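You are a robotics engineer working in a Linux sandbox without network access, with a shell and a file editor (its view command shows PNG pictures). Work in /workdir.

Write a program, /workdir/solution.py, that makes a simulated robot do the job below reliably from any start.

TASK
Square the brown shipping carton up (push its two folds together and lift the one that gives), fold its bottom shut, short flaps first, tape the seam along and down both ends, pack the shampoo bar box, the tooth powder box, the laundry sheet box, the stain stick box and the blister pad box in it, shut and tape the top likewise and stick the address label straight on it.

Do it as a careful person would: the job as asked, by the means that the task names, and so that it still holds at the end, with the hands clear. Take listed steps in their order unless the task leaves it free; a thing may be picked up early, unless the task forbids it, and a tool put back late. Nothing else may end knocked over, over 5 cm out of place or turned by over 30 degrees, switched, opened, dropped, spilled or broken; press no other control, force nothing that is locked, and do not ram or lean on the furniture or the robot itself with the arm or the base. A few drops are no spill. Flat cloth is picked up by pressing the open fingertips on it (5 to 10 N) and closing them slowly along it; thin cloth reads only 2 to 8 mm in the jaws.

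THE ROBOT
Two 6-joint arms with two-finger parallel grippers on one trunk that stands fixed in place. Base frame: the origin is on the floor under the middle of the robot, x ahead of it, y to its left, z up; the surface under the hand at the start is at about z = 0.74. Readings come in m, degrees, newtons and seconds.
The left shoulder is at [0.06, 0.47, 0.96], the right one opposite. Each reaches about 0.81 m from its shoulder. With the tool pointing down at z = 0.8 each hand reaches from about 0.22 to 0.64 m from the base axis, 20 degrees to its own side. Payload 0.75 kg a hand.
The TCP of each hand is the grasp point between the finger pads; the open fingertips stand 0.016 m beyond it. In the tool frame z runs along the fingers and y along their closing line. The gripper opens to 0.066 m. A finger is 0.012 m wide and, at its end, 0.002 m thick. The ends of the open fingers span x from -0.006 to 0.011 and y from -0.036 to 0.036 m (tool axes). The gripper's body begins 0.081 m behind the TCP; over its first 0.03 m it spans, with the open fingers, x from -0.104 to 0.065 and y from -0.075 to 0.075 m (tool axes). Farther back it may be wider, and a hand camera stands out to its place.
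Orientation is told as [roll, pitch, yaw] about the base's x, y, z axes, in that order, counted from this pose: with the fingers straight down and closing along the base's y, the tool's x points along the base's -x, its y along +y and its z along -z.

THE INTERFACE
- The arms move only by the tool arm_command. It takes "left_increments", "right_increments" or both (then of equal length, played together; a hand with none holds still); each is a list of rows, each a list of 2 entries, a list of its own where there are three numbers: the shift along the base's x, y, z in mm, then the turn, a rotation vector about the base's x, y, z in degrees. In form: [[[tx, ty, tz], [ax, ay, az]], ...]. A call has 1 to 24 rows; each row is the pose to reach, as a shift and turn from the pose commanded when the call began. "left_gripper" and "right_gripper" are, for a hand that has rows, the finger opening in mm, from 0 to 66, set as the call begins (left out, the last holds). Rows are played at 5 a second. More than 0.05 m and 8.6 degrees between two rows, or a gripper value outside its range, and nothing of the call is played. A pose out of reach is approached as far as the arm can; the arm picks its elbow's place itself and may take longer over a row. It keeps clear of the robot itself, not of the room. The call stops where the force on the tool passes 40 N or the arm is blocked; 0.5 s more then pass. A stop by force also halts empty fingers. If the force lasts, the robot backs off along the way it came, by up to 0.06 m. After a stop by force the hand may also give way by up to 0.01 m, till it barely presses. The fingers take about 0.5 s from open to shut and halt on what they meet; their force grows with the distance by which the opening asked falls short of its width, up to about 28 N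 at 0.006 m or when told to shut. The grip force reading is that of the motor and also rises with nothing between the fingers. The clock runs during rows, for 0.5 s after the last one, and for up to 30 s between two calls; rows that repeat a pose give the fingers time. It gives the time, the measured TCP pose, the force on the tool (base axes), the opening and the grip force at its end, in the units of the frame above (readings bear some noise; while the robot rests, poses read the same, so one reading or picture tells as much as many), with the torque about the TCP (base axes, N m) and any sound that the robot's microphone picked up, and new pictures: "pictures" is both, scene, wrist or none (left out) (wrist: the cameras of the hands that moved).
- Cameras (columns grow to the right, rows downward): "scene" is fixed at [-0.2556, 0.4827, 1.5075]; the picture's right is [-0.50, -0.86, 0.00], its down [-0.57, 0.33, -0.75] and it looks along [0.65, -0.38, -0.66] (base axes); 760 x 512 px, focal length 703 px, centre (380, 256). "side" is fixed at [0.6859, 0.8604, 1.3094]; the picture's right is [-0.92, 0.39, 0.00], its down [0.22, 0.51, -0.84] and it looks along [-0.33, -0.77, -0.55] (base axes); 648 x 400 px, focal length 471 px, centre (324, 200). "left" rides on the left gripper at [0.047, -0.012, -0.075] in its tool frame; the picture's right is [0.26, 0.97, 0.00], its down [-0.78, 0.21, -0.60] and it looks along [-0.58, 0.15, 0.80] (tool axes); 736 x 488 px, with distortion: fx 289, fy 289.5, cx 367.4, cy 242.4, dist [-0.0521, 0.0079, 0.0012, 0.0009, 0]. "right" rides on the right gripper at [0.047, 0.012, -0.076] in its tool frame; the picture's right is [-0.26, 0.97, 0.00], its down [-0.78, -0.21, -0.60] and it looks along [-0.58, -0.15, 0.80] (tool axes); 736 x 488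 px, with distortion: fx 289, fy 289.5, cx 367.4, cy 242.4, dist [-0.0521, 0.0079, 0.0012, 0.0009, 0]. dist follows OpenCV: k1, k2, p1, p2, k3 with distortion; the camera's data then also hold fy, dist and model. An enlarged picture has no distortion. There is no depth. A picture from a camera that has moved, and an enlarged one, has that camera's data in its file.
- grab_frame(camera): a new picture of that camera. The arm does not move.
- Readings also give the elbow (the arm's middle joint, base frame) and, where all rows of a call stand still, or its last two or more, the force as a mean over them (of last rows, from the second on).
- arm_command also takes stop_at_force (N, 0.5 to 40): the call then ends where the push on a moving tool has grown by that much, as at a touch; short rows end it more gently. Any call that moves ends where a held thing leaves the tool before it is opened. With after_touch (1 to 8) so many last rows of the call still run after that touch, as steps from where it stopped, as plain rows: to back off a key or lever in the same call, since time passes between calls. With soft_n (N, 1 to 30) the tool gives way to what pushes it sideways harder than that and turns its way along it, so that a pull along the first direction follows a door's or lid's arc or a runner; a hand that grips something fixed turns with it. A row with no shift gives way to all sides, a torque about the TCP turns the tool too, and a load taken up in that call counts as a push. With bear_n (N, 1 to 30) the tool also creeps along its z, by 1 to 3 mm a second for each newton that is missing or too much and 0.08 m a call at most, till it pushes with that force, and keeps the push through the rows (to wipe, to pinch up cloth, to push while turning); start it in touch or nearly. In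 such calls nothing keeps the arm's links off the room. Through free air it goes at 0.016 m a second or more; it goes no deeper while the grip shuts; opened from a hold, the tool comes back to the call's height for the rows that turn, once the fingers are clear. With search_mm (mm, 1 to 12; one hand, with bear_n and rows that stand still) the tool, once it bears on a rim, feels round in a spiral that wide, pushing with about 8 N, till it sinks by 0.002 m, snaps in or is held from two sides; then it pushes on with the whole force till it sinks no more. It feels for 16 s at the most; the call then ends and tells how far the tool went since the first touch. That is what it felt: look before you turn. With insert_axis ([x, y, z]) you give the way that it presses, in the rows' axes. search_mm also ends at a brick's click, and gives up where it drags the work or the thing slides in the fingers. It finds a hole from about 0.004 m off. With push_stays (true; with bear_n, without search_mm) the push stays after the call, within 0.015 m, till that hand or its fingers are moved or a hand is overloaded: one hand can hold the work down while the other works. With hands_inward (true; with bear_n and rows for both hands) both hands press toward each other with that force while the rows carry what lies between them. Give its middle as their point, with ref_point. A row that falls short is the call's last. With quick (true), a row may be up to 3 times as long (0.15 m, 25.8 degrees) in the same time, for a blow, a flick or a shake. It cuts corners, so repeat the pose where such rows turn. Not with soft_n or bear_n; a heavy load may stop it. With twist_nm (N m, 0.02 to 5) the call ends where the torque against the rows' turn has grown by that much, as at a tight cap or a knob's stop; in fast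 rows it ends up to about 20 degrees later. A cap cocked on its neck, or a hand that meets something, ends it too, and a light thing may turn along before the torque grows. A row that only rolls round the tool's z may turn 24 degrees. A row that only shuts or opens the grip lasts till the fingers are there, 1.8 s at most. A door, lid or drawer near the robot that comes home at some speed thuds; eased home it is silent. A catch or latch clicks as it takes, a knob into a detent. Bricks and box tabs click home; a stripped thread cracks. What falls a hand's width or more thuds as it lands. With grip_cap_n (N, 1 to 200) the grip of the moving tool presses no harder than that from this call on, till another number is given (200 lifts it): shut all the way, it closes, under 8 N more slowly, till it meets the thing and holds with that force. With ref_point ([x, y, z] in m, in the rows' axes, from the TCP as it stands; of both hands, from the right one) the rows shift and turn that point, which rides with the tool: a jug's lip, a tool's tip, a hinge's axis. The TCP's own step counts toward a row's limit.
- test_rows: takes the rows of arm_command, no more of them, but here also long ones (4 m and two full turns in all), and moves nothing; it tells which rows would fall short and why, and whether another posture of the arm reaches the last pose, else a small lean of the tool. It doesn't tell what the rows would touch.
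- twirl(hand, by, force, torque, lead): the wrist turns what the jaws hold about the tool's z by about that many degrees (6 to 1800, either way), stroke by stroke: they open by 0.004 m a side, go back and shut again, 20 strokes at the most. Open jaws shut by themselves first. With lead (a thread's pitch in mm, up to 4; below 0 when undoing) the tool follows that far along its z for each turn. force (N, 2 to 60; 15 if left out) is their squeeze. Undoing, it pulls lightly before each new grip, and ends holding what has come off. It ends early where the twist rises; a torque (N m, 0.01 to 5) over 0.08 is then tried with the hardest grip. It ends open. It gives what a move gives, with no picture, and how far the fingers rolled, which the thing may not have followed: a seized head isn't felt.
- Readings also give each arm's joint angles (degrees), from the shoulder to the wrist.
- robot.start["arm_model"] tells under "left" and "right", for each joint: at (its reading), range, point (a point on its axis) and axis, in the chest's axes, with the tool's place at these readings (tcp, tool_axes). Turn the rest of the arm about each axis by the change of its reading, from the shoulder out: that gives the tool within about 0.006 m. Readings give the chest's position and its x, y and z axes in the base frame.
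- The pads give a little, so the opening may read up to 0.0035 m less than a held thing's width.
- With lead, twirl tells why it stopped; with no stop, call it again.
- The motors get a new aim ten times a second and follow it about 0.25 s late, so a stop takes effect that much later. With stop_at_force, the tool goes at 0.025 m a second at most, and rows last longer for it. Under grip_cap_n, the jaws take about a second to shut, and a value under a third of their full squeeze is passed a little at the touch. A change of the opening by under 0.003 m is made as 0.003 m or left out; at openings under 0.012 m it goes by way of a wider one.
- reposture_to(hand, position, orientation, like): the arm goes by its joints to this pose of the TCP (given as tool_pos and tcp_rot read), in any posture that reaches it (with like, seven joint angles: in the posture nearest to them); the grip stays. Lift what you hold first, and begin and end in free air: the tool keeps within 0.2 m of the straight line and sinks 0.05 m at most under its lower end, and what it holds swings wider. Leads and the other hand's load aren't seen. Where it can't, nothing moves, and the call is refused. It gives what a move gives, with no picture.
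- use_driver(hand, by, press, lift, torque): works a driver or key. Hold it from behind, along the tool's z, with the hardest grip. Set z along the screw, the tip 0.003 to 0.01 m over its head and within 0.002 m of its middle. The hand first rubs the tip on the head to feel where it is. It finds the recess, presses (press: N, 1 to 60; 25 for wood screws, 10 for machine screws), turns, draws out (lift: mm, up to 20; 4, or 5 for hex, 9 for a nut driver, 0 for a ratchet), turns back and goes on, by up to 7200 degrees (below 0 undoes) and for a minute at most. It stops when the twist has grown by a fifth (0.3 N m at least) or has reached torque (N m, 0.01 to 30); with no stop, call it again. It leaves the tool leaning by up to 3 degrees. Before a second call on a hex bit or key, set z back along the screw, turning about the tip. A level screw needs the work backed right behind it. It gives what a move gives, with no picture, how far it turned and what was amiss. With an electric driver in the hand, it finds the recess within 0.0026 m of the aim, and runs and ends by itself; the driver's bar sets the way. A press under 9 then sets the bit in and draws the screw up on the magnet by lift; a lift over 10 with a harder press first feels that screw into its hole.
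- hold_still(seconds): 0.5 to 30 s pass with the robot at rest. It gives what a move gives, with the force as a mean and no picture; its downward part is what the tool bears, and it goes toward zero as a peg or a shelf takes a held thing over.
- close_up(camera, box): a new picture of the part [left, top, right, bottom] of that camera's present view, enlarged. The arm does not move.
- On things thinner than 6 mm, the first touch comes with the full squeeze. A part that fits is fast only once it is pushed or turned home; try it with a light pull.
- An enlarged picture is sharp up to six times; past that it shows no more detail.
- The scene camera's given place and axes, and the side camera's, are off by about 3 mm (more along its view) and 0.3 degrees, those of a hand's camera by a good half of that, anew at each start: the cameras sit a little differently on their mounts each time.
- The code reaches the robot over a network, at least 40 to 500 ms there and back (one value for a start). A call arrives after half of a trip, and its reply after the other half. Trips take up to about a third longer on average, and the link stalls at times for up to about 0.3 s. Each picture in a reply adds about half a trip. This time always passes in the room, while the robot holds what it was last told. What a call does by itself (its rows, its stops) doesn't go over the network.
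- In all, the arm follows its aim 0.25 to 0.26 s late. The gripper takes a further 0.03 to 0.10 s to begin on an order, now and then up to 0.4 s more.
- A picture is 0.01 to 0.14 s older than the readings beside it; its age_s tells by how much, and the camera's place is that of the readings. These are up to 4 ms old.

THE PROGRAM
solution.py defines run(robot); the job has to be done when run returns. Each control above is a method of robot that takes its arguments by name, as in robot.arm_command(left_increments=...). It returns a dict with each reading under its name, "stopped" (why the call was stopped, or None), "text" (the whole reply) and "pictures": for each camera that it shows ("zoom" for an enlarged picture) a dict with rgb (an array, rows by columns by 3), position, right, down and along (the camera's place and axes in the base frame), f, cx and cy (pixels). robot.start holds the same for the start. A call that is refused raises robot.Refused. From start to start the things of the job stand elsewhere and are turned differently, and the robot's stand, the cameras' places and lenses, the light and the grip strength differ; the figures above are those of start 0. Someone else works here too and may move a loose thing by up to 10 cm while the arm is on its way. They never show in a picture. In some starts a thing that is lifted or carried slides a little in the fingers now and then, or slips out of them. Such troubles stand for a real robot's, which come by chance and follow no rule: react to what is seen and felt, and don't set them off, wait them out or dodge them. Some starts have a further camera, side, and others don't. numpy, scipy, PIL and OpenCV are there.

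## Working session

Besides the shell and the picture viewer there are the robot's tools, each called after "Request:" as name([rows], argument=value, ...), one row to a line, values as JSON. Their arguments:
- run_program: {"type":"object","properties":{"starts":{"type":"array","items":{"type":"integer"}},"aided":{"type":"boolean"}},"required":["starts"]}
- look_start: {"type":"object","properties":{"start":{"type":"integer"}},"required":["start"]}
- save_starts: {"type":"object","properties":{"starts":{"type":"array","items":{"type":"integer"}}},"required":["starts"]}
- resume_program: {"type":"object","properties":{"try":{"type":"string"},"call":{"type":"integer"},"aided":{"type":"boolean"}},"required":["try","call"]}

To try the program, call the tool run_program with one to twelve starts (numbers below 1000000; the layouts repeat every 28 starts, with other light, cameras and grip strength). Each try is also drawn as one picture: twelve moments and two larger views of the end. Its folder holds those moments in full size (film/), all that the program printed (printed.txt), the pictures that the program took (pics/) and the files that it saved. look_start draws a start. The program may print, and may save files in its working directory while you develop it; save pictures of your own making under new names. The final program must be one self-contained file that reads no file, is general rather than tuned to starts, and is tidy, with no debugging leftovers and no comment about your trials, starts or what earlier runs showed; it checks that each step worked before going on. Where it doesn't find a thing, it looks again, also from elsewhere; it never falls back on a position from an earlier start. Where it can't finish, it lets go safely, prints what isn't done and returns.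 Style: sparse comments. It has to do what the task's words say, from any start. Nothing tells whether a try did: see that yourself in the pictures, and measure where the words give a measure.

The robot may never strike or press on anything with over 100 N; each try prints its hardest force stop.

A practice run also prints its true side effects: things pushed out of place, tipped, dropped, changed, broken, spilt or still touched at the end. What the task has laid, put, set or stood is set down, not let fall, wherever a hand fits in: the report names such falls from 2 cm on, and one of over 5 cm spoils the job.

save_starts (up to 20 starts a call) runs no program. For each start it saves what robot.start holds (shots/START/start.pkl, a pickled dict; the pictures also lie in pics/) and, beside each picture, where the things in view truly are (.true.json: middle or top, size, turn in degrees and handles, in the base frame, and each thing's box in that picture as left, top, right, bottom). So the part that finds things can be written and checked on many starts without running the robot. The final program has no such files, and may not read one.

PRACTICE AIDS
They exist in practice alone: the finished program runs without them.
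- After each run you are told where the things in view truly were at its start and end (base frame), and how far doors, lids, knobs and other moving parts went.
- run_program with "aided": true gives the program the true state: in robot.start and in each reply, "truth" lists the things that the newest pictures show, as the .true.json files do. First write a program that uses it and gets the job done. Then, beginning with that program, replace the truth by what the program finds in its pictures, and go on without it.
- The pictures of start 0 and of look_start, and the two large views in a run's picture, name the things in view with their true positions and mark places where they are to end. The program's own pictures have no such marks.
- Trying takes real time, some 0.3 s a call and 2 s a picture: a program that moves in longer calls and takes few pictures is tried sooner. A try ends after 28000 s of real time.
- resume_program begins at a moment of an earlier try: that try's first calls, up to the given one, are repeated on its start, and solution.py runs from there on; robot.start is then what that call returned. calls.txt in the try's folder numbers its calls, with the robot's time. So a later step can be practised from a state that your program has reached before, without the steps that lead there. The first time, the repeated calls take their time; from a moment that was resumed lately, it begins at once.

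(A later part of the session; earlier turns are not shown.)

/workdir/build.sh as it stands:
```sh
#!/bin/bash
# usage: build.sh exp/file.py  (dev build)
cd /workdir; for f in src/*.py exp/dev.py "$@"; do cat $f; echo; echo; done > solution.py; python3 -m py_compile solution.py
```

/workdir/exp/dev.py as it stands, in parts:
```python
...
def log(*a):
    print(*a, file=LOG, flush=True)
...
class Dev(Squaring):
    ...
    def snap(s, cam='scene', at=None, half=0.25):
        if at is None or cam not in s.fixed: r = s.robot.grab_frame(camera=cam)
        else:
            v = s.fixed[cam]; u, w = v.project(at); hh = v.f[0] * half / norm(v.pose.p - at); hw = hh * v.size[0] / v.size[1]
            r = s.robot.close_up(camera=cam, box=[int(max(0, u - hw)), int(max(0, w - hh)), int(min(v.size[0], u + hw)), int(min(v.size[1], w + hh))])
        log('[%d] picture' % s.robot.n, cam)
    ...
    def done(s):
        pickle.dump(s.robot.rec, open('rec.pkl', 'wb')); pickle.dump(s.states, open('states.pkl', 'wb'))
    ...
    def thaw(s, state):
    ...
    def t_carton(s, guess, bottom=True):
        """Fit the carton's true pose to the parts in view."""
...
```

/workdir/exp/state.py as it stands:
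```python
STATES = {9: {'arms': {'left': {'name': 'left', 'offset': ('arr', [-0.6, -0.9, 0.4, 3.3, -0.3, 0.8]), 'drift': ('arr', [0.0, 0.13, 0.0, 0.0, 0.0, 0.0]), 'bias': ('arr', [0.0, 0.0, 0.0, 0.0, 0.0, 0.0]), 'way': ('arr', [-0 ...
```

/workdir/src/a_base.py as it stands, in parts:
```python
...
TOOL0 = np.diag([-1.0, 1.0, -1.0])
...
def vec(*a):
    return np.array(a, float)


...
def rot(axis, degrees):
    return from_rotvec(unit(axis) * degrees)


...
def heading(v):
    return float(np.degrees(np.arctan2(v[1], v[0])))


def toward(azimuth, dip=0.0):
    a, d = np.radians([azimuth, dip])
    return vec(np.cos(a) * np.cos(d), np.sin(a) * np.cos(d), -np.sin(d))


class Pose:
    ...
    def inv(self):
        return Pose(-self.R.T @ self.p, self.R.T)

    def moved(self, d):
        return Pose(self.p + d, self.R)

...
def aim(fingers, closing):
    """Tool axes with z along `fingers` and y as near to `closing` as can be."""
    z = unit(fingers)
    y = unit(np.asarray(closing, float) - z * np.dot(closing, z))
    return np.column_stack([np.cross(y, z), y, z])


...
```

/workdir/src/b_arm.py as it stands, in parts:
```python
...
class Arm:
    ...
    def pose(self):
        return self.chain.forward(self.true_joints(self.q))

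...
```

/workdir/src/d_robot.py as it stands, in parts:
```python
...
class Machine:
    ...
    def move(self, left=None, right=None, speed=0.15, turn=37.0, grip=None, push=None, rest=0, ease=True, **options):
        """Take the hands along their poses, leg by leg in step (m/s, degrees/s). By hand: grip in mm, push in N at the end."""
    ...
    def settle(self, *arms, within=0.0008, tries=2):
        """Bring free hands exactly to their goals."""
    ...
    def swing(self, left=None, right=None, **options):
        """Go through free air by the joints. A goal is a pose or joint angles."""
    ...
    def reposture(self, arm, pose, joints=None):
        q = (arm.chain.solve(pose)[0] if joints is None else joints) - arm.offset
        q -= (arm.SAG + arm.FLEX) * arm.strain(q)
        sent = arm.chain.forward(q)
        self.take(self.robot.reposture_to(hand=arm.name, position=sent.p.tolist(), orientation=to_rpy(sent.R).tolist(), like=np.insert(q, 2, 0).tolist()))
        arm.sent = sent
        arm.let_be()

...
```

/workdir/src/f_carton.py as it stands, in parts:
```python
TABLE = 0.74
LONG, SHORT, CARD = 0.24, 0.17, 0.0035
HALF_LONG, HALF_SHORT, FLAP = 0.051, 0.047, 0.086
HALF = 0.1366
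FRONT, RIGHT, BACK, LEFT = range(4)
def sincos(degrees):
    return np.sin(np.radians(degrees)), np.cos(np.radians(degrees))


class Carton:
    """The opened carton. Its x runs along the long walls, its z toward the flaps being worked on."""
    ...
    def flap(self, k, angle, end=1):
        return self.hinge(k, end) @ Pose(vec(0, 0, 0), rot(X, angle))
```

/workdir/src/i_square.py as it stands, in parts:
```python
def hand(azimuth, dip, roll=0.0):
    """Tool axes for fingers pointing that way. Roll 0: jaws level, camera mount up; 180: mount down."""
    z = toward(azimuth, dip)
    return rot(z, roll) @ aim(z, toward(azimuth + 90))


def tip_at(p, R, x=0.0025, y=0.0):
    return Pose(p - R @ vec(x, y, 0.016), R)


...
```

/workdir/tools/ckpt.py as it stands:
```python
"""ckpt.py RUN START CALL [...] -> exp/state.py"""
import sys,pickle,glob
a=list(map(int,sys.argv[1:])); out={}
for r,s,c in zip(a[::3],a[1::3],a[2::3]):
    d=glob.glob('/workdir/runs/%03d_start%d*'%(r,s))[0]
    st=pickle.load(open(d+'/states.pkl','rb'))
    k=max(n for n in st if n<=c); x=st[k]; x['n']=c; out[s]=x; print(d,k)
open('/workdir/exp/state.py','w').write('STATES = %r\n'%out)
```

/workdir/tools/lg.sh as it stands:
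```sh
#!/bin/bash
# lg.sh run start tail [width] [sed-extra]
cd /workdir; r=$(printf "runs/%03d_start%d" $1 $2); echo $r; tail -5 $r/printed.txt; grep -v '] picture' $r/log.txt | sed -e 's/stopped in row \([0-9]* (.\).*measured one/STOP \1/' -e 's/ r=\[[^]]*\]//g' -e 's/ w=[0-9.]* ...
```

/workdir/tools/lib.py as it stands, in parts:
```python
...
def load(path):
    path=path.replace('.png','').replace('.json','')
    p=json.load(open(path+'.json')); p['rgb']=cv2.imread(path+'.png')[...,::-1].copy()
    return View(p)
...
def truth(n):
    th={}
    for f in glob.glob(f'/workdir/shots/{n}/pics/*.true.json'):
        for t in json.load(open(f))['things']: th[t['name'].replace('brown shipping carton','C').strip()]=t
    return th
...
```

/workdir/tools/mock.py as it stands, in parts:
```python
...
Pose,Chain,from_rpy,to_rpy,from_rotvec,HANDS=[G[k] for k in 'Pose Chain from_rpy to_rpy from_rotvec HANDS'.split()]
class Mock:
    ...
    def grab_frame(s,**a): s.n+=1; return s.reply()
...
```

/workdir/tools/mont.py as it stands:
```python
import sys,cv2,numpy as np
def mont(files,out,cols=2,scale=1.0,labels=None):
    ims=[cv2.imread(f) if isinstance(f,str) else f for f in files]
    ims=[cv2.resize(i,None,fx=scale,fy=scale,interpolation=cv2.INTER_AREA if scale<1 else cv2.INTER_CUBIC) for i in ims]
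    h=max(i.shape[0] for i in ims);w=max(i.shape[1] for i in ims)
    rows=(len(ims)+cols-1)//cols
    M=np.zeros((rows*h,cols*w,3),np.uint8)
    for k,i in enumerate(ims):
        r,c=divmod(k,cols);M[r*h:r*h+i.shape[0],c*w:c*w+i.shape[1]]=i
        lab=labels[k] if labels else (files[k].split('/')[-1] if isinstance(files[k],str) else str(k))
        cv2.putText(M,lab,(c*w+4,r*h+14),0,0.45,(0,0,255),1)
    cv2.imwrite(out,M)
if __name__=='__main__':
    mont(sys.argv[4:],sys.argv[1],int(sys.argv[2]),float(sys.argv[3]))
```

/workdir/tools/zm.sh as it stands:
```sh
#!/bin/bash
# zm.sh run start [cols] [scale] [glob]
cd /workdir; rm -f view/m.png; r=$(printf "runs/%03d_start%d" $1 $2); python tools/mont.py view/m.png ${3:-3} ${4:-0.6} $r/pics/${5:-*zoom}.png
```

View /workdir/start0/pics/000_scene.png

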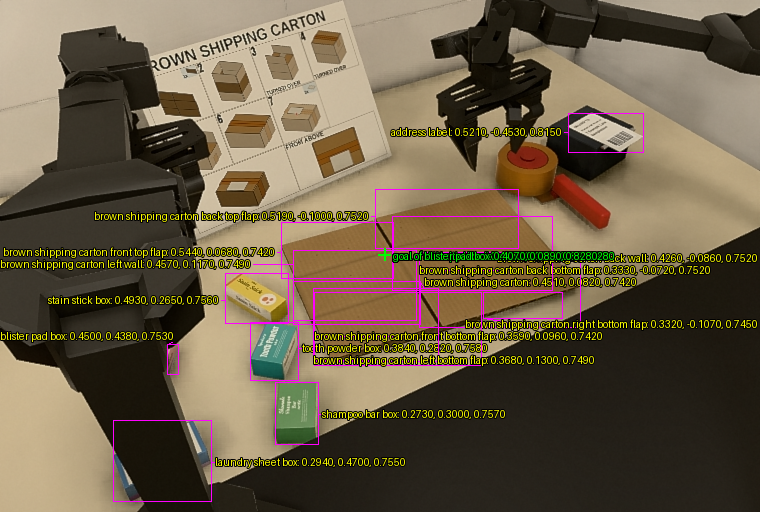

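View /workdir/start0/pics/000_side.png

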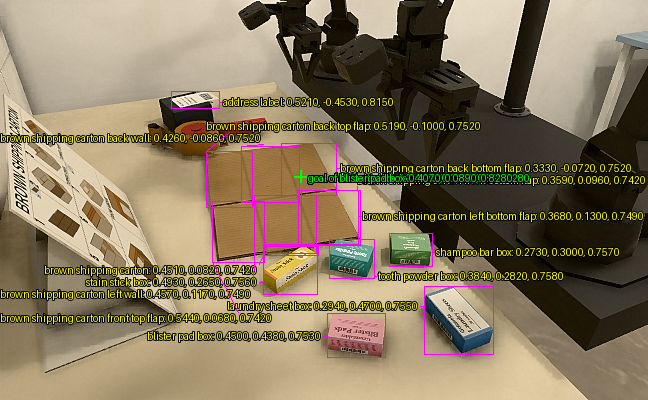

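```bash
cd /workdir && tail -22 runs/025_start9/log.txt | cut -c1-420; echo; tail -22 runs/027_start9/log.txt | cut -c1-420; python tools/d_twist.py | cut -c1-250
```

```text
[47]  t=77.3 rt=201  | l [326 93 1005] d=[-0.2 -0.2 0.7] r=[-0.1 -0.0 0.2] F=[5 -6 0] w=58.7 q=[49 13 87 14 69 -18] | r [445 -143 1008] d=[0.2 -0.2 0.2] r=[0.4 -0.3 -0.1] F=[8 6 0] w=59.8 q=[36 14 85 13 57 -84] # fbf=-1.4 ftf=-1.3 lbf=1.9 lw=104.7 rbf=1.4 C=[325 -14 877]/-105/90
[48]  t=78.6 rt=205  | l [321 101 1064] d=[-0.5 -1.0 0.4] r=[0.1 -0.2 -0.2] F=[0 -2 -3] w=58.7 q=[49 10 79 13 79 -15] | r [449 -153 1069] d=[-0.2 -0.7 1.5] r=[0.5 -0.7 -0.2] F=[2 2 -4] w=59.7 q=[35 13 75 13 68 -83] # fbf=-1.4 ftf=-1.3 lbf=1.5 lw=94.2 rbf=1.4 C=[325 -8 876]/-102/90
carton [411.1, -19.4, 876.1] yaw -102.0 z [-0.  0.  1.] th 94.2 parts 10 res 0.7 fbf=-1.4 ftf=-1.3 lbf=1.5 lw=94.2 rbf=1.4 C=[325, -8, 876]/-102/90
[52]  t=86.3 rt=220  | l [428 106 1045] d=[-0.3 -0.1 -1.7] r=[-0.3 -0.1 0.1] F=[1 -2 2] w=0.0 q=[38 14 82 21 59 158] | r [381 -151 1047] d=[-0.2 -0.6 -0.6] r=[0.2 0.1 0.2] F=[6 4 1] w=0.0 q=[34 1 97 30 56 107] # fbf=-1.4 ftf=-1.3 lbf=1.5 lw=94.2 rbf=1.4 C=[325 -8 876]/-102/90
[53]  t=87.5 rt=223  | l [429 109 998] d=[0.9 2.9 1.3] r=[0.0 -0.3 0.4] F=[1 -1 4] w=0.0 q=[37 15 89 23 51 154] | r [384 -145 1018] d=[2.8 5.4 20.0] r=[2.9 -1.7 -0.2] F=[2 1 18] w=0.0 q=[34 2 103 35 47 102] # fbf=-1.4 ftf=-1.3 lbf=3.3 lw=94.2 rbf=10.7 C=[327 -8 877]/-102/90
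[54] short 55 t=89.4 rt=230  | l [440 76 977] d=[17.7 15.2 3.5] r=[-0.4 -0.9 2.3] F=[-6 11 0] w=0.0 q=[40 20 86 23 45 157] | r [393 -111 975] d=[6.1 -6.7 1.5] r=[0.3 -0.3 -0.6] F=[-5 -8 2] w=0.0 q=[38 10 101 35 42 103] # bbf=-0.9 fbf=-1.4 ftf=-1.3 lbf=20.3 lw=86.9 rbf=59.1 C=[329 -9 876]/-105/90
[55] short 90 t=91.0 rt=235  | l [431 52 946] d=[10.0 5.5 7.3] r=[-1.0 -1.2 1.0] F=[4 2 7] w=0.0 q=[43 24 86 23 42 157] | r [392 -93 941] d=[2.7 -2.0 2.6] r=[0.7 -0.2 -0.3] F=[1 -3 5] w=0.0 q=[40 15 101 35 38 103] # bbf=-1.5 fbf=-1.4 ftf=-1.3 lbf=80.6 lw=87.7 rbf=89.2 C=[325 -8 876]/-105/90
[56] short 30 t=93.0 rt=241  | l [424 82 990] d=[-0.8 0.5 1.2] r=[-0.1 -0.4 -0.0] F=[8 -7 0] w=0.0 q=[40 17 89 25 47 154] | r [383 -126 990] d=[-1.0 0.2 0.3] r=[0.1 0.3 0.3] F=[7 6 -1] w=0.0 q=[37 6 103 36 44 101] # bbf=-1.5 fbf=-1.4 ftf=-1.3 lbf=39.4 lw=87.0 rbf=44.6 C=[319 -13 876]/-104/90
[58] short 90 t=99.8 rt=256  | l [422 46 943] d=[1.6 -0.2 4.8] r=[-0.7 -0.6 0.1] F=[-1 0 6] w=0.0 q=[44 24 86 23 42 157] | r [392 -92 942] d=[3.1 -1.6 3.1] r=[0.7 -0.1 -0.2] F=[1 -1 4] w=0.0 q=[40 15 100 35 38 103] # bbf=-1.5 fbf=-1.4 ftf=-1.3 lbf=85.9 lw=87.8 rbf=88.9 C=[322 -7 876]/-104/90
[59] short 30 t=101.8 rt=260  | l [423 83 990] d=[-1.8 0.8 0.6] r=[-0.3 -0.1 0.0] F=[8 -7 -1] w=0.0 q=[40 17 89 26 47 153] | r [383 -125 990] d=[-0.7 0.8 -0.1] r=[0.0 0.2 0.4] F=[7 5 0] w=0.0 q=[37 6 103 36 44 101] # bbf=-1.5 fbf=-1.4 ftf=-1.3 lbf=48.8 lw=87.7 rbf=51.0 C=[321 -6 876]/-104/90
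[60] short 135 t=104.9 rt=267  | l [422 51 913] d=[-1.2 -10.7 18.4] r=[-2.6 -1.2 -0.1] F=[-2 -4 14] w=0.0 q=[44 27 86 20 42 159] | r [386 -100 902] d=[-0.9 6.2 7.2] r=[1.6 -0.5 0.1] F=[0 3 9] w=0.0 q=[41 18 102 31 36 106] # bbf=-1.5 fbf=-1.4 ftf=-1.3 lbf=123.1 lw=87.8 rbf=123.7 C=[322 -3 876]/-105/90
[61] picture scene
[62] short 50 t=107.6 rt=275  | l [423 64 979] d=[0.0 -0.1 1.7] r=[-0.1 -0.2 -0.1] F=[8 -8 -1] w=0.0 q=[42 20 86 24 46 156] | r [385 -107 977] d=[-1.1 0.8 -0.2] r=[0.4 -0.1 0.3] F=[7 4 -2] w=0.0 q=[39 10 101 35 42 103] # bbf=-1.5 fbf=-1.4 ftf=-1.3 lbf=66.6 lw=87.7 rbf=66.0 C=[321 -3 876]/-104/90
[63]  t=109.1 rt=277  | l [422 65 1059] d=[-0.5 1.1 1.5] r=[-0.2 -0.4 -0.1] F=[1 -1 -5] w=0.0 q=[42 17 75 19 59 164] | r [387 -109 1058] d=[0.2 -0.6 0.1] r=[0.3 -0.3 0.0] F=[2 1 -4] w=0.0 q=[39 6 90 29 55 112] # bbf=-1.5 fbf=-1.4 ftf=-1.3 lbf=66.6 lw=87.7 rbf=66.0 C=[321 -3 876]/-104/90
carton [404.8, -27.7, 875.8] yaw -104.2 z [-0. -0.  1.] th 87.7 parts 10 res 1.5 bbf=-1.5 fbf=-1.4 ftf=-1.3 lbf=66.6 lw=87.7 rbf=66.0 C=[321, -3, 876]/-104/90
[66] picture scene
[67]  t=110.8 rt=283  | l [379 50 1057] d=[110.5 35.0 7.1] r=[0.9 -11.0 -15.6] F=[8 -8 3] w=0.0 q=[47 13 81 17 55 175] | r [430 -99 1056] d=[-95.8 -22.7 6.1] r=[5.3 8.4 -3.8] F=[-5 -5 -4] w=0.0 q=[37 13 81 26 56 109] # bbf=-1.5 fbf=-1.4 ftf=-1.3 lbf=66.6 lw=87.7 rbf=66.0 C=[321 -3 876]/-104/90 || left hand out of reach approached as far as the arm can: row 2 (row 2: joint 6 at its end (1 is at the shoulder); short by
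[68]  t=112.1 rt=285  | l [388 49 1009] d=[109.9 36.5 8.0] r=[1.5 -10.9 -15.2] F=[0 -1 3] w=0.0 q=[47 16 86 19 48 171] | r [420 -95 1013] d=[-96.0 -21.1 11.8] r=[5.7 8.5 -3.7] F=[7 6 0] w=0.0 q=[38 13 89 29 48 106] # bbf=-1.5 fbf=-1.4 ftf=-1.3 lbf=66.6 lw=87.7 rbf=66.0 C=[321 -3 876]/-104/90
[69] long 15 t=114.2 rt=288  | l [437 36 1013] d=[110.5 35.6 6.4] r=[1.3 -10.7 -15.6] F=[-7 6 -1] w=0.0 q=[43 24 72 19 55 170] | r [373 -83 1016] d=[-94.8 -21.7 9.6] r=[5.5 8.4 -3.7] F=[7 7 1] w=0.0 q=[44 8 95 25 45 113] # bbf=-1.5 fbf=-1.4 ftf=-1.3 lbf=66.6 lw=87.7 rbf=66.0 C=[321 -3 876]/-104/90
[70] long 35 t=115.6 rt=290  | l [459 31 1005] d=[111.1 36.3 6.9] r=[1.2 -10.7 -15.6] F=[-9 7 -2] w=0.0 q=[42 29 66 20 56 169] | r [352 -78 1008] d=[-93.5 -21.5 10.0] r=[5.7 8.5 -3.6] F=[8 6 0] w=0.0 q=[47 7 99 24 42 115] # bbf=-1.5 fbf=-1.4 ftf=-1.3 lbf=66.6 lw=87.7 rbf=66.0 C=[321 -3 876]/-104/90
[71] long 60 t=117.3 rt=293  | l [480 25 984] d=[110.6 35.2 6.8] r=[1.3 -10.7 -15.4] F=[-8 6 0] w=0.0 q=[41 34 62 20 56 168] | r [331 -72 988] d=[-93.7 -21.3 10.5] r=[6.0 8.4 -3.9] F=[7 6 1] w=0.0 q=[50 6 104 24 37 118] # bbf=-1.5 fbf=-1.4 ftf=-1.3 lbf=66.6 lw=87.7 rbf=65.9 C=[321 -3 876]/-104/90
[72] picture scene

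[71] short 55 t=119.2 rt=36  | l [423 58 971] d=[0.7 0.6 1.5] r=[-0.1 -0.2 0.2] F=[2 -1 -5] w=0.0 q=[37 30 72 35 68 98] | r [380 -117 970] d=[-0.7 0.2 -0.0] r=[0.5 -0.3 0.0] F=[7 5 -2] w=0.0 q=[38 7 107 40 37 124] # bbf=-1.5 fbf=-1.4 ftf=-1.3 lbf=69.3 lw=87.7 rbf=68.6 C=[320 -4 876]/-105/90
[72] short 145 t=121.6 rt=44  | l [415 46 911] d=[-9.9 -20.1 21.6] r=[-2.3 0.1 0.2] F=[3 -9 18] w=0.0 q=[38 34 78 41 59 89] | r [379 -112 912] d=[0.9 14.8 22.4] r=[3.6 -1.0 -0.9] F=[10 16 9] w=0.0 q=[38 13 114 59 26 105] # bbf=-1.5 fbf=-1.4 ftf=-1.3 lbf=119.8 lw=87.4 rbf=118.8 C=[320 -3 876]/-105/90
[74] short 55 t=149.8 rt=127  | l [422 57 973] d=[-0.4 0.3 2.8] r=[-0.3 -0.0 -0.0] F=[2 -2 -4] w=0.0 q=[37 30 72 36 69 97] | r [380 -118 968] d=[-0.4 -0.1 -1.3] r=[0.2 -0.1 0.2] F=[5 5 -2] w=0.0 q=[38 7 107 40 37 124] # bbf=-1.5 fbf=-1.4 ftf=-1.3 lbf=71.0 lw=87.7 rbf=69.9 C=[320 -4 876]/-105/90
[75]  t=151.2 rt=129  | l [402 63 972] d=[-0.3 0.3 2.0] r=[-0.3 -0.2 0.2] F=[10 -7 0] w=0.0 q=[38 26 78 36 66 96] | r [379 -119 1061] d=[-1.3 -0.9 1.3] r=[0.5 0.1 0.1] F=[2 1 -5] w=0.0 q=[38 2 95 31 52 136] # bbf=-1.5 fbf=-1.4 ftf=-1.3 lbf=71.0 lw=87.7 rbf=69.9 C=[320 -4 876]/-105/90
[76]  t=152.7 rt=131  | r [453 -130 1048] d=[-2.5 0.3 0.4] r=[0.2 -0.2 0.0] F=[0 0 4] w=40.0 q=[25 10 98 66 46 98] # bbf=-1.5 fbf=-1.4 ftf=-1.3 lbf=71.0 lw=87.7 rbf=69.9 C=[320 -4 876]/-105/90
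[77] down t=155.2 rt=136  | l [409 53 948] d=[9.7 2.8 20.5] r=[-2.0 0.6 2.9] F=[4 5 20] w=0.0 q=[38 29 80 39 61 95] | r [456 -128 935] d=[0.8 1.8 5.3] r=[0.8 -0.6 0.2] F=[1 -1 6] w=40.0 q=[25 20 107 87 40 69] # bbf=-1.5 fbf=1.9 ftf=-1.3 lbf=79.5 lw=88.1 rbf=91.4 C=[322 -6 876]/-105/90
[78] narrow t=157.0 rt=142  | r [465 -130 933] d=[-0.1 2.1 3.1] r=[0.8 -0.5 0.2] F=[-6 -2 3] w=12.0 q=[24 21 105 86 41 70] # bbf=-0.9 fbf=0.6 ftf=-1.3 lbf=100.4 lw=89.2 rbf=93.1 C=[315 -9 876]/-105/90
[79] twist 20 t=159.4 rt=151  | r [461 -131 935] d=[-1.7 1.1 2.9] r=[0.7 -0.0 0.2] F=[6 2 -3] w=11.7 q=[28 17 113 105 29 38] # bbf=5.4 ftf=-1.3 lbf=101.3 lw=89.5 rbf=92.0 C=[316 -10 876]/-105/90
[80] twist 40 t=161.8 rt=161  | r [457 -131 942] d=[0.1 -0.1 5.0] r=[1.5 1.1 -0.3] F=[5 1 1] w=11.7 q=[32 15 119 140 26 -9] # bbf=21.6 fbf=-0.6 ftf=-1.3 lbf=108.1 lw=92.1 rbf=96.7 C=[317 -13 878]/-107/89
[81] twist 60 t=164.1 rt=168  | r [455 -129 949] d=[3.2 0.3 13.9] r=[1.1 -1.4 -0.1] F=[0 -3 18] w=10.6 q=[36 17 124 171 38 -54] # bbf=42.2 fbf=-0.5 ftf=-1.3 lbf=115.4 lw=92.2 rbf=96.8 C=[332 -5 884]/-110/89
[82] picture scene
[83] picture side
[84]  t=167.7 rt=182  | l [287 13 1010] d=[0.4 -0.3 0.5] r=[-0.5 -0.1 0.2] F=[0 0 3] w=0.0 q=[61 9 97 12 38 130] # bbf=41.6 btf=3.3 fbf=-0.5 ftf=-1.3 lbf=88.7 lw=92.2 rbf=96.8 rtf=-2.9 C=[333 -5 884]/-110/89
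[85] front 40 t=170.1 rt=189  | l [346 -11 999] d=[-12.5 -5.9 2.2] r=[-0.4 0.4 -1.3] F=[-9 10 2] w=0.0 q=[55 19 84 17 42 121] # bbf=42.0 btf=6.4 fbf=11.1 ftf=-1.3 lbf=88.7 lw=92.2 rbf=96.0 rtf=-1.2 C=[353 0 890]/-116/90
[86] front 90 t=172.4 rt=197  | l [366 -25 950] d=[-21.9 -12.9 8.1] r=[-0.7 -0.5 -2.8] F=[-8 5 10] w=0.0 q=[54 26 83 22 37 114] # bbf=42.8 btf=16.0 fbf=13.5 ftf=-6.1 lbf=88.7 lw=92.2 rbf=95.3 rtf=-1.2 C=[390 -9 886]/-124/91
[87] front 115 t=174.4 rt=206  | l [377 -18 929] d=[-5.0 -7.3 19.3] r=[-1.7 -2.0 -1.9] F=[-4 6 18] w=0.0 q=[53 27 87 26 32 109] # bbf=42.3 btf=16.8 fbf=7.2 ftf=-6.3 lbf=88.7 lw=92.2 rbf=89.2 rtf=-1.2 C=[402 -10 876]/-128/91
[88] picture scene
[89]  t=176.1 rt=215  | l [376 -15 935] d=[-11.9 -2.8 -6.0] r=[0.7 0.9 -1.0] F=[-6 5 -1] w=0.0 q=[53 27 84 22 38 115] # bbf=42.9 btf=16.8 fbf=7.3 ftf=-1.3 lbf=88.5 lw=91.7 rbf=89.2 rtf=-1.2 C=[400 -6 880]/-128/92
[90]  t=177.1 rt=219  | r [478 -154 953] d=[25.3 -24.6 17.6] r=[1.8 -2.0 -4.2] F=[2 -11 17] w=16.6 q=[33 17 124 172 38 -55] # bbf=38.9 btf=13.6 fbf=6.2 ftf=-1.3 lbf=88.6 lw=91.7 rbf=89.5 rtf=-1.2 C=[404 -4 877]/-129/91
[91] out t=179.2 rt=226  | r [402 -201 964] d=[9.2 -9.3 4.3] r=[2.4 1.2 -2.3] F=[7 3 -1] w=21.7 q=[31 2 142 167 40 -49] # bbf=44.9 btf=13.6 fbf=0.5 lbf=84.7 lw=87.7 rbf=88.8 rtf=-1.2 C=[379 -41 876]/-141/87
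[92] picture scene
carton [431.4, -110.0, 880.6] yaw -140.8 z [-0.03  0.04  1.  ] th 87.7 parts 10 res 1.6 bbf=44.9 btf=13.6 fbf=0.5 lbf=84.7 lw=87.7 rbf=88.8 rtf=-1.2 C=[379, -41, 876]/-141/87
0.1366 -104 -1 | l 180   20  [[55 79 103] [126 46 -37]] | l 0   18* [[-125 -79 104] [-54 -46 -37]] | r 180   21  [[57 26 110] [92 74 114]] | r 0   21  [[56 26 -68] [92 74 -65]] 
0.1366 -104 1 | l 180   23  [[62 61 87] [74 97 132]] | l 0   23  [[61 61 -92] [74 97 -47]] | r 180   -4  [[60 47 97] [180 46 -73]] | r 0   24* [[-120 -47 99] [1 -46 -74]] 
0.1366 -90 -1 | l 180   19  [[56 60 101] [156 41 -57]] | l 0   28* [[-124 -60 102] [-23 -41 -58]] | r 180   38  [[64 47 91] [79 86 120]] | r 0   37  [[63 47 -87] [79 86 -59]] 
0.1366 -90 1 | l 180   33  [[62 41 98] [83 82 125]] | l 0   33  [[61 41 -81] [83 82 -54]] | r 180   27  [[59 63 94] [147 47 -54]] | r 0   34* [[-122 -63 95] [-32 -47 -54]] 
0.1366 -75 -1 | l 180  -17  [[57 41 106] [193 42 -81]] | l 0   17* [[-124 -41 107] [14 -42 -82]] | r 180   25  [[61 67 81] [69 101 126]] | r 0   24  [[61 67 -98] [70 101 -53]] 
0.1366 -75 1 | l 180   15  [[47 20 125] [98 68 118]] | l 0   15  [[45 21 -53] [97 68 -62]] | r 180   27  [[57 81 94] [119 53 -36]] | r 0   23* [[-123 -81 95] [-60 -52 -37]] 
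0.1366 -60 -1 | l 180  -51  [[46 22 125] [227 50 -100]] | l 0   10* [[-135 -23 127] [48 -50 -101]] | r 180    8  [[57 85 75] [66 117 134]] | r 0    8  [[57 85 -104] [66 118 -45]] 
0.1366 -60 1 | l 180  -65  [[-27 15 -149] [-240 55 107]] | l 0    7* [[155 -16 -151] [-61 -55 108]] | r 180  -19  [[59 102 104] [99 62 -22]] | r 0  -20* [[-121 -102 104] [-80 -62 -23]] 
0.1366 -45 -1 | l 180    5  [[-20 14 -157] [-107 61 -113]] | l 0    5  [[-19 15 21] [-106 61 66]] | r 180  -17  [[54 102 72] [76 137 154]] | r 0  -20  [[54 102 -107] [77 136 -25]] 
0.1366 -45 1 | l 180  -34  [[-55 32 -112] [-209 45 91]] | l 0   13* [[127 -33 -113] [-30 -45 91]] | r 180  -76  [[60 111 97] [86 74 -11]] | r 0  -77  [[61 111 -83] [87 74 -191]] 
0.0545 -104 -1 | l 180   15  [[58 71 90] [133 53 -48]] | l 0   15* [[-122 -71 91] [-46 -53 -48]] | r 180   21  [[96 22 68] [96 75 102]] | r 0   21* [[-86 -22 71] [-84 -75 103]] 
0.0545 -104 1 | l 180   14  [[70 55 71] [73 94 124]] | l 0   13  [[70 55 -107] [73 94 -55]] | r 180   -4  [[74 41 78] [180 61 -73]] | r 0   32* [[-107 -41 80] [1 -61 -73]] 
0.0545 -90 -1 | l 180   15  [[64 53 87] [160 52 -63]] | l 0   27* [[-116 -53 88] [-19 -52 -64]] | r 180   26  [[80 42 69] [80 84 110]] | r 0   26  [[79 42 -110] [80 84 -69]] 
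0.0545 -90 1 | l 180   23  [[80 36 74] [84 81 116]] | l 0   22  [[79 36 -104] [84 81 -63]] | r 180   22  [[66 57 80] [152 58 -62]] | r 0   31* [[-115 -57 81] [-27 -58 -63]] 
0.0545 -75 -1 | l 180  -15  [[73 35 86] [190 55 -77]] | l 0   26* [[-108 -35 87] [11 -54 -78]] | r 180   18  [[68 61 66] [68 98 118]] | r 0   17  [[68 61 -113] [68 98 -61]] 
0.0545 -75 1 | l 180   14  [[96 15 74] [102 69 106]] | l 0   14  [[93 15 -102] [102 69 -73]] | r 180   20  [[59 74 83] [126 59 -48]] | r 0   20* [[-121 -74 83] [-53 -59 -48]] 
0.0545 -60 -1 | l 180  -45  [[87 16 83] [221 59 -89]] | l 0   16* [[-97 -16 86] [41 -59 -90]] | r 180    5  [[59 78 63] [62 114 126]] | r 0    5  [[59 78 -116] [63 114 -53]] 
0.0545 -60 1 | l 180  -58  [[-102 7 -73] [-233 62 95]] | l 0    6* [[86 -7 -81] [-54 -61 96]] | r 180    1  [[57 96 94] [104 64 -33]] | r 0    0* [[-122 -97 96] [-75 -64 -34]] 
0.0545 -45 -1 | l 180    5  [[-118 5 -59] [-113 65 -101]] | l 0    4* [[72 -5 -69] [68 -65 -102]] | r 180  -20  [[52 94 61] [69 134 144]] | r 0  -23  [[52 94 -118] [69 134 -36]] 
0.0545 -45 1 | l 180  -29  [[-78 27 -85] [-204 57 83]] | l 0   23* [[104 -27 -87] [-25 -56 84]] | r 180  -57  [[58 108 90] [89 74 -19]] | r 0  -57  [[58 108 -89] [89 74 -200]] 
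```

```bash
cd /workdir && cat > exp/e15.py <<'EOF'
def fork(c,k,end,phi,z,y=CARD/2,x=0.068,dip=33,roll=180):
    return c.flap(k,phi)@tip_at(vec(end*x,y,z),hand(90+90*end,dip,roll),-0.0025)
def run(robot):
    d=Dev(robot); d.err=(vec(-0.0036,-0.0026,0),0)
    try:
        if not d.mock: d.thaw(STATES[9])
        c=d.t_carton(Carton(Pose([0.405,-0.028,TABLE+HALF],rot(Z,-104)),88))
        both=lambda *a,**k:[fork(c,kk,-1,*a,**k) for kk in(BACK,FRONT)]
        d.swing(*both(0,0.11,-0.008),grip={'left':40,'right':40})
        d.settle(d.left,d.right,within=0.002,tries=1)
        d.move(*both(0,-0.008,-0.008),speed=0.08,tag='down')
        d.move(*both(0,-0.008),grip={'left':12,'right':12},speed=0.02,rest=2,tag='narrow')
        at=lambda p: both(p,np.interp(p,[0,20,45,70,90],[-0.008,-0.006,0.003,0.025,0.05]),x=np.interp(p,[45,70,90],[0.068,0.09,0.10]))
        for a,b in((0,20),(20,45),(45,60),(60,75),(75,90)):
            d.move(*zip(*[at(p) for p in np.linspace(a,b,4)]),turn=20,speed=0.05,tag='twist %d'%b)
            if b in (45,90): d.snap('scene',c.pose.p,0.22)
        d.move(*zip(*[both(p,0.05,x=0.10) for p in np.linspace(90,45,4)]),turn=25,speed=0.05,tag='back')
        d.move(*both(45,0.06,x=0.15),grip={'left':20,'right':20},speed=0.05,tag='out')
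        d.move(*[a.goal.moved(0.08*Z) for a in d.arms.values()])
        d.snap('scene',c.pose.p,0.22); c=d.t_carton(c)
    finally: d.done()
EOF
./build.sh exp/state.py exp/geo.py exp/e15.py && python tools/mock.py 9
```

```text
start 9 calls 15 t 25
```

Request:
resume_program(try="025_start9", call=63, aided=true)

```text
start 9: the program ran to its end; ended at 136 s after 20 calls; force stops 1, the hardest at 41 N; side effects: none; picture: runs/028_start9/film.png
truly, at the start (base frame, m): brown shipping carton middle [0.447, 0.091, 0.742], turned -94.0 degrees; shampoo bar box middle [0.374, 0.376, 0.757], turned -178.0 degrees; brown shipping carton inside top [0.402, 0.095, 0.828], turned -94.0 degrees; tooth powder box middle [0.51, 0.356, 0.758], turned -23.0 degrees; laundry sheet box middle [0.598, 0.466, 0.755], turned 5.0 degrees; stain stick box middle [0.545, 0.561, 0.756], turned -170.0 degrees; blister pad box middle [0.732, 0.308, 0.753], turned -6.0 degrees; address label middle [0.538, -0.456, 0.815], turned -97.0 degrees; brown shipping carton back bottom flap middle [0.34, -0.071, 0.752], turned to 0.0 degrees (shut 90.0, open 0.0); brown shipping carton right bottom flap middle [0.341, -0.106, 0.745], turned to -0.0 degrees (shut 90.0, open 0.0); brown shipping carton front bottom flap middle [0.353, 0.098, 0.742], turned to 0.0 degrees (shut 90.0, open 0.0); brown shipping carton back wall middle [0.434, -0.078, 0.752], turned to 178.0 degrees (shut 90.0, open 0.0); brown shipping carton left bottom flap middle [0.36, 0.133, 0.749], turned to 0.0 degrees (shut 90.0, open 0.0); brown shipping carton left wall middle [0.449, 0.126, 0.749], turned to 2.0 degrees (shut 90.0, open 0.0); brown shipping carton back top flap middle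 [0.527, -0.085, 0.752], turned to 0.0 degrees (shut 90.0, open 0.0); brown shipping carton front top flap middle [0.54, 0.084, 0.742], turned to 0.0 degrees (shut 90.0, open 0.0)
truly, at the end (base frame, m): brown shipping carton middle [0.317, -0.012, 0.876], turned -96.0 degrees; shampoo bar box middle [0.374, 0.376, 0.757], turned -178.0 degrees; brown shipping carton inside top [0.403, -0.022, 0.921], turned -96.0 degrees; tooth powder box middle [0.51, 0.356, 0.758], turned -23.0 degrees; laundry sheet box middle [0.598, 0.466, 0.755], turned 5.0 degrees; stain stick box middle [0.545, 0.561, 0.756], turned -170.0 degrees; blister pad box middle [0.732, 0.308, 0.753], turned -6.0 degrees; address label middle [0.538, -0.456, 0.815], turned -97.0 degrees; brown shipping carton right bottom flap middle [0.395, -0.1, 0.928], turned to 83.9 degrees (shut 90.0, open 0.0); brown shipping carton left bottom flap middle [0.412, 0.057, 0.928], turned to 83.6 degrees (shut 90.0, open 0.0); brown shipping carton back bottom flap middle [0.473, -0.029, 0.967], turned to 23.3 degrees (shut 90.0, open 0.0); brown shipping carton front bottom flap middle [0.333, -0.014, 0.967], turned to 21.6 degrees (shut 90.0, open 0.0); brown shipping carton right wall middle [0.391, -0.143, 0.876], turned to 89.9 degrees (shut 90.0, open 0.0); brown shipping carton left wall middle [0.417, 0.099, 0.876], turned to 89.9 degrees (shut 90.0, open 0.0); brown shipping carton back wall middle [0.49, -0.031, 0.876], turned to 90.1 degrees (shut 90.0, open 0.0); brown shipping carton right top flap middle [0.39, -0.143, 0.787], turned to -0.0 degrees (shut 90.0, open 0.0)
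truly, parts that move: brown shipping carton back bottom flap turns from 90 (shut) to 0 (open) degrees: 0 at the start, -1.5 to 51 on the way, 23.3 at the end; brown shipping carton right bottom flap turns from 90 (shut) to 0 (open) degrees: -0 at the start, -0 to 129 on the way, 83.9 at the end; brown shipping carton front bottom flap turns from 90 (shut) to 0 (open) degrees: 0 at the start, -1.4 to 48.4 on the way, 21.6 at the end; brown shipping carton back wall turns from 90 (shut) to 0 (open) degrees: 178 at the start, 88.1 to 178 on the way, 90.1 at the end; brown shipping carton left bottom flap turns from 90 (shut) to 0 (open) degrees: 0 at the start, 0 to 128 on the way, 83.6 at the end; brown shipping carton left wall turns from 90 (shut) to 0 (open) degrees: 2 at the start, 2 to 91.9 on the way, 89.9 at the end; brown shipping carton back top flap turns from 90 (shut) to 0 (open) degrees: 0 at the start, 0 to 0 on the way, 0 at the end; brown shipping carton front top flap turns from 90 (shut) to 0 (open) degrees: 0 at the start, -1.5 to 1 on the way, -1.5 at the end
```

```bash
cd /workdir && tools/lg.sh 28 9 24 260; tools/zm.sh 28 9 3 0.6
```

```text
runs/028_start9
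carton [404.8, -27.7, 875.8] yaw -104.2 z [-0. -0. 1.] th 87.7 parts 10 res 1.5 bbf=-1.5 fbf=-1.4 ftf=-1.3 lbf=66.6 lw=87.7 rbf=66.0 C=[321, -3, 876]/-104/90
[68] t=112.5 | l [494 26 1049] d=[-0.5 0.8 1.1] F=[-13 7 -3] | r [307 -86 1047] d=[-0.9 -0.3 -0.2] F=[5 5 0] # bbf=-1.5 fbf=-1.4 ftf=0.7 lbf=66.6 lw=87.7 rbf=66.0 C=[321 -3 876]/-104/90
[69] down t=115.0 | l [495 25 934] d=[0.8 -0.1 4.4] F=[2 0 4] | r [306 -83 931] d=[-1.7 2.5 1.8] F=[0 1 4] # bbf=-1.5 fbf=-1.4 ftf=0.7 lbf=92.5 lw=87.8 rbf=95.0 C=[321 -3 876]/-104/90
[70] narrow t=116.8 | l [504 24 933] d=[0.3 1.3 3.0] F=[-11 6 1] | r [298 -83 932] d=[0.2 0.7 2.6] F=[5 4 -2] # bbf=-0.9 fbf=-1.1 ftf=1.0 lbf=91.8 lw=87.7 rbf=93.2 C=[320 -3 876]/-103/90
[71] twist 20 t=119.3 | l [503 24 937] d=[0.5 0.8 4.5] F=[11 -6 -2] | r [301 -84 935] d=[0.9 -0.0 2.9] F=[-5 -4 3] # bbf=6.3 fbf=5.9 ftf=0.8 lbf=89.8 lw=87.7 rbf=92.6 C=[321 -4 876]/-103/90
[72] twist 45 t=121.9 | l [497 29 946] d=[2.8 4.2 7.8] F=[6 1 4] | r [315 -88 946] d=[6.7 -2.0 8.3] F=[-5 -6 12] # bbf=27.9 fbf=27.7 ftf=-1.5 lbf=91.3 lw=87.7 rbf=95.3 C=[324 -8 876]/-100/90
[74] twist 60 t=124.3 | l [475 34 952] d=[-8.2 -7.4 10.0] F=[5 -6 4] | r [322 -100 952] d=[3.8 2.4 10.5] F=[0 2 13] # bbf=39.6 fbf=38.5 ftf=-1.5 lbf=91.3 lw=87.7 rbf=94.5 C=[317 -19 877]/-95/90
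[75] twist 75 t=126.4 | l [455 40 956] d=[-14.7 -16.6 16.6] F=[5 -13 23] | r [328 -107 956] d=[-5.0 10.4 16.3] F=[-9 6 35] # bbf=48.1 fbf=43.8 ftf=-1.5 lbf=101.0 lw=87.7 rbf=122.4 C=[310 -27 876]/-91/90
[76] twist 90 t=127.5 STOP 3 (r | l [450 40 956] d=[-0.0 -0.0 -0.0] F=[-4 4 3] | r [338 -112 953] d=[-0.0 -0.0 -0.0] F=[8 0 0] # bbf=50.8 fbf=48.4 ftf=-1.5 lbf=128.0 lw=87.1 rbf=129.0 C=[313 -33 877]/-88/90
[78] back t=131.6 | l [470 61 983] d=[0.1 -3.7 11.9] F=[-8 4 1] | r [325 -119 983] d=[-7.2 5.8 12.1] F=[8 5 -4] # bbf=24.5 fbf=21.6 ftf=-1.5 lbf=88.1 lw=91.9 rbf=88.0 C=[314 -27 889]/-92/91
[79] out t=133.5 | l [480 113 992] d=[4.6 -1.1 13.4] F=[9 -5 -3] | r [319 -170 990] d=[-7.8 5.8 11.9] F=[6 4 -3] # bbf=23.3 fbf=21.6 ftf=-1.5 lbf=83.6 lw=89.9 rbf=83.9 C=[317 -12 876]/-96/90
[80] t=134.9 | l [480 115 1072] d=[5.0 -0.0 13.4] F=[1 -1 -4] | r [320 -171 1070] d=[-6.8 4.6 12.0] F=[2 1 -4] # bbf=23.3 fbf=21.6 ftf=-1.5 lbf=83.6 lw=89.9 rbf=83.9 C=[317 -12 876]/-96/90
carton [403.6, -21.7, 875.7] yaw -96.2 z [0. 0. 1.] th 89.9 parts 10 res 1.6 bbf=23.3 fbf=21.6 ftf=-1.5 lbf=83.6 lw=89.9 rbf=83.9 C=[317, -12, 876]/-96/90
```

View /workdir/view/m.png

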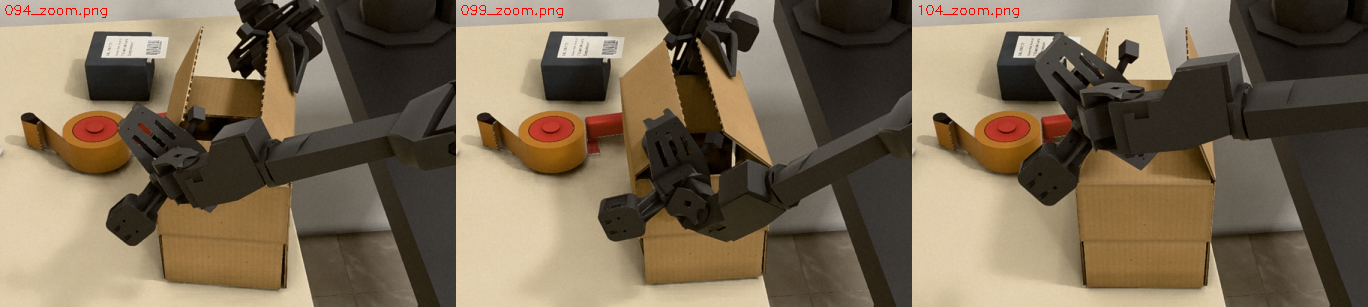

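```bash
cd /workdir && cat tools/d_gun2.py | head -60; cat tools/guns.json 2>/dev/null | cut -c1-300; python - <<'EOF'
import json,glob
for n in (9,):
    for f in glob.glob(f'/workdir/shots/{n}/pics/*.true.json'):
        for t in json.load(open(f))['things']:
            if 'gun' in t['name'] or 'tape' in t['name'] or 'label' in t['name'] or 'inside' in t['name']: print(f[-22:],t)
EOF
grep -h -o "red tape gun[^;]*;" runs/02*/*.txt | sort | uniq | head; ls runs/028_start9; tail -3 runs/028_start9/calls.txt | cut -c1-200
```

```text
__name__='x'; exec(open('/workdir/tools/d_gun.py').read())
for al,flip,s,c in ((45,0,180,(.4,-.08)),(45,0,150,(.4,-.08)),(45,1,150,(.4,-.08)),(45,1,180,(.4,-.08)),(45,1,210,(.4,-.08)),(90,1,150,(.4,-.08))):
    g=grasp(al,flip); print(al,flip,s)
    P=[G@g for G in path(c,s,.85)]; Q,m=run(P,0)
    for q,p in list(zip(Q,P))[::3]: print('   ',np.round(q),round(norm(p@vec(0,0,-.2)-ch.shoulder),2),np.round(p@vec(0,0,-.2),2))
ics/000_side.true.json {'name': 'brown shipping carton inside', 'top': [0.402, 0.095, 0.828], 'size': [0.228, 0.158], 'yaw': -94.0}
ics/000_side.true.json {'name': 'address label', 'centre': [0.538, -0.456, 0.815], 'size': [0.076, 0.114, 0.0], 'yaw': -97.0, 'tilt': 0, 'foot_top_z': [0.814, 0.816], 'box': [525, 274, 602, 319]}
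cs/000_scene.true.json {'name': 'brown shipping carton inside', 'top': [0.402, 0.095, 0.828], 'size': [0.228, 0.158], 'yaw': -94.0}
cs/000_scene.true.json {'name': 'address label', 'centre': [0.538, -0.456, 0.815], 'size': [0.076, 0.114, 0.0], 'yaw': -97.0, 'tilt': 0, 'foot_top_z': [0.814, 0.816], 'box': [295, 61, 340, 76]}
cs/000_right.true.json {'name': 'brown shipping carton inside', 'top': [0.402, 0.095, 0.828], 'size': [0.228, 0.158], 'yaw': -94.0}
cs/000_right.true.json {'name': 'address label', 'centre': [0.538, -0.456, 0.815], 'size': [0.076, 0.114, 0.0], 'yaw': -97.0, 'tilt': 0, 'foot_top_z': [0.814, 0.816], 'box': [170, 317, 188, 326]}
ics/000_left.true.json {'name': 'brown shipping carton inside', 'top': [0.402, 0.095, 0.828], 'size': [0.228, 0.158], 'yaw': -94.0}
ics/000_left.true.json {'name': 'address label', 'centre': [0.538, -0.456, 0.815], 'size': [0.076, 0.114, 0.0], 'yaw': -97.0, 'tilt': 0, 'foot_top_z': [0.814, 0.816]}
calls.txt
film
film.png
log.txt
pics
printed.txt
rec.pkl
solution.py
states.pkl
81 135.1 s close_up
82 135.3 s grab_frame
83 135.6 s grab_frame
```

```bash
cd /workdir && python tools/ckpt.py 28 9 83 && cat > exp/e16.py <<'EOF'
ROLLER=vec(0.1415,-0.0505,0)
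def gun_at(p,s,pitch):
    t=toward(s); R=np.column_stack([-Z,-t,np.cross(Z,t)]); R=rot(np.cross(Z,t),90-pitch)@R
    return Pose(p-R@ROLLER,R)
def lpush(c,k,side,phi,out=0,up=0,r=0.07):
    e=c.pose.R[:,0]
    return tip_at(c.flap(k,phi)@vec(0,CARD+out+0.003*sincos(phi)[1],r)+up*Z+side*0.012*e,hand(heading(-side*e),58,180))
def run(robot):
    d=Dev(robot); d.err=(vec(-0.0036,-0.0026,0),0); L,Rt=d.left,d.right
    try:
        if not d.mock: d.thaw(STATES[9])
        c=d.t_carton(Carton(Pose([0.404,-0.022,TABLE+HALF],rot(Z,-96)),90))
        both=lambda *a,**k:[lpush(c,kk,s,*a,**k) for kk,s in((BACK,-1),(FRONT,1))]
        d.swing(*both(22,0.02,0.06),grip={'left':0,'right':0}); d.move(*both(22,0.012))
        for a,b in((22,40),(40,70),(70,100)):
            d.move(*zip(*[both(p) for p in np.linspace(a,b,4)]),speed=0.04,tag='long %d'%b)
        d.snap('scene',c.pose.p,0.22)
        d.move(*zip(*[both(p) for p in np.linspace(100,35,5)]),speed=0.06,tag='back')
        d.move(*[a.goal.moved(0.05*Z) for a in d.arms.values()])
        c=d.t_carton(c); e=c.pose.R[:,0]
        hold=lambda x,h: tip_at(c.pose@vec(x,0,HALF_LONG+CARD+h),hand(heading(e),58,180))
        d.swing(hold(-0.07,0.09),Pose([0.4,-0.3,1.0],TOOL0),grip={'left':66,'right':66}); d.robot.grab_frame(camera='right')
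        d.move(hold(-0.07,0.0),speed=0.05,tag='hold'); d.move(push={'left':-8*Z},tag='hold')
        t=d.truth['red tape gun'] if not d.mock else dict(centre=[0.45,-0.27],yaw=5); log(t)
        G=Pose([*t['centre'][:2],0.769],rot(Z,t['yaw'])).moved(d.err[0])
        grasp=lambda al: Pose([-0.075,-0.019,-0.003],aim(vec(np.cos(np.radians(al)),0,-np.sin(np.radians(al))),Y))
        P=G@grasp(48); g=grasp(32)
        d.reposture(Rt,P.moved(0.13*Z))
        d.move(right=P.moved(0.03*Z)); d.settle(Rt,tries=1)
        d.move(right=P,speed=0.05)
        d.move(grip={'right':0},rest=3)
        Rt.load=[(-3.4*Z,g.inv()@vec(0.02,0,0))]
        d.move(right=P.moved(0.27*Z),speed=0.1,tag='lift')
        s=heading(-e); t=toward(s); o=c.pose@vec(0.11,0,HALF_LONG+CARD)
        T=lambda u,h,pitch: gun_at(o+u*t+(0.012+h)*Z,s,pitch)@g
        def look(): d.snap('scene',o+0.06*t+0.03*Z,0.14); d.snap('side',o+0.06*t+0.03*Z,0.14)
        p=40
        d.swing(right=T(0,0.08,p)); d.move(right=T(0,0.02,p),tag='above'); look()
        d.move(right=T(0,-0.015,p),speed=0.03,rest=3,tag='press'); look()
        d.move(right=T(0.05,-0.015,p),speed=0.04,tag='roll'); look()
        d.move(right=T(0.06,0.03,p),speed=0.04,tag='raise'); look()
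    finally: d.done()
EOF
./build.sh exp/state.py exp/geo.py exp/e16.py && python tools/mock.py 9
```

```text
/workdir/runs/028_start9 80
call 1 row 13 left ['limit -0 q=[ 40.  51.  11.  26.  96. 130.]']
call 2 row 0 left ['limit -0 q=[ 41.  53.  11.  26.  93. 131.]']
call 3 row 0 left ['limit -0 q=[ 41.  56.  11.  26.  90. 130.]']
call 8 row 2 left ['limit -0 q=[ 42.  52.  11.  26.  94. 133.]']
call 9 row 0 left ['limit 0 q=[ 42.  49.  14.  26.  93. 132.]']
call 20 row 3 right ['limit -1 q=[  66.   48.   16.  -68.  127. -153.]']
call 21 row 0 right ['limit -5 q=[  68.   52.   11.  -68.  131. -162.]']
call 24 row 0 right ['limit -3 q=[  68.   56.   11.  -65.  129. -157.]']
call 27 row 0 right ['limit -3 q=[  68.   58.   11.  -63.  129. -155.]']
call 30 row 0 right ['limit -3 q=[  69.   57.   11.  -63.  129. -154.]']
start 9 calls 32 t 51
```

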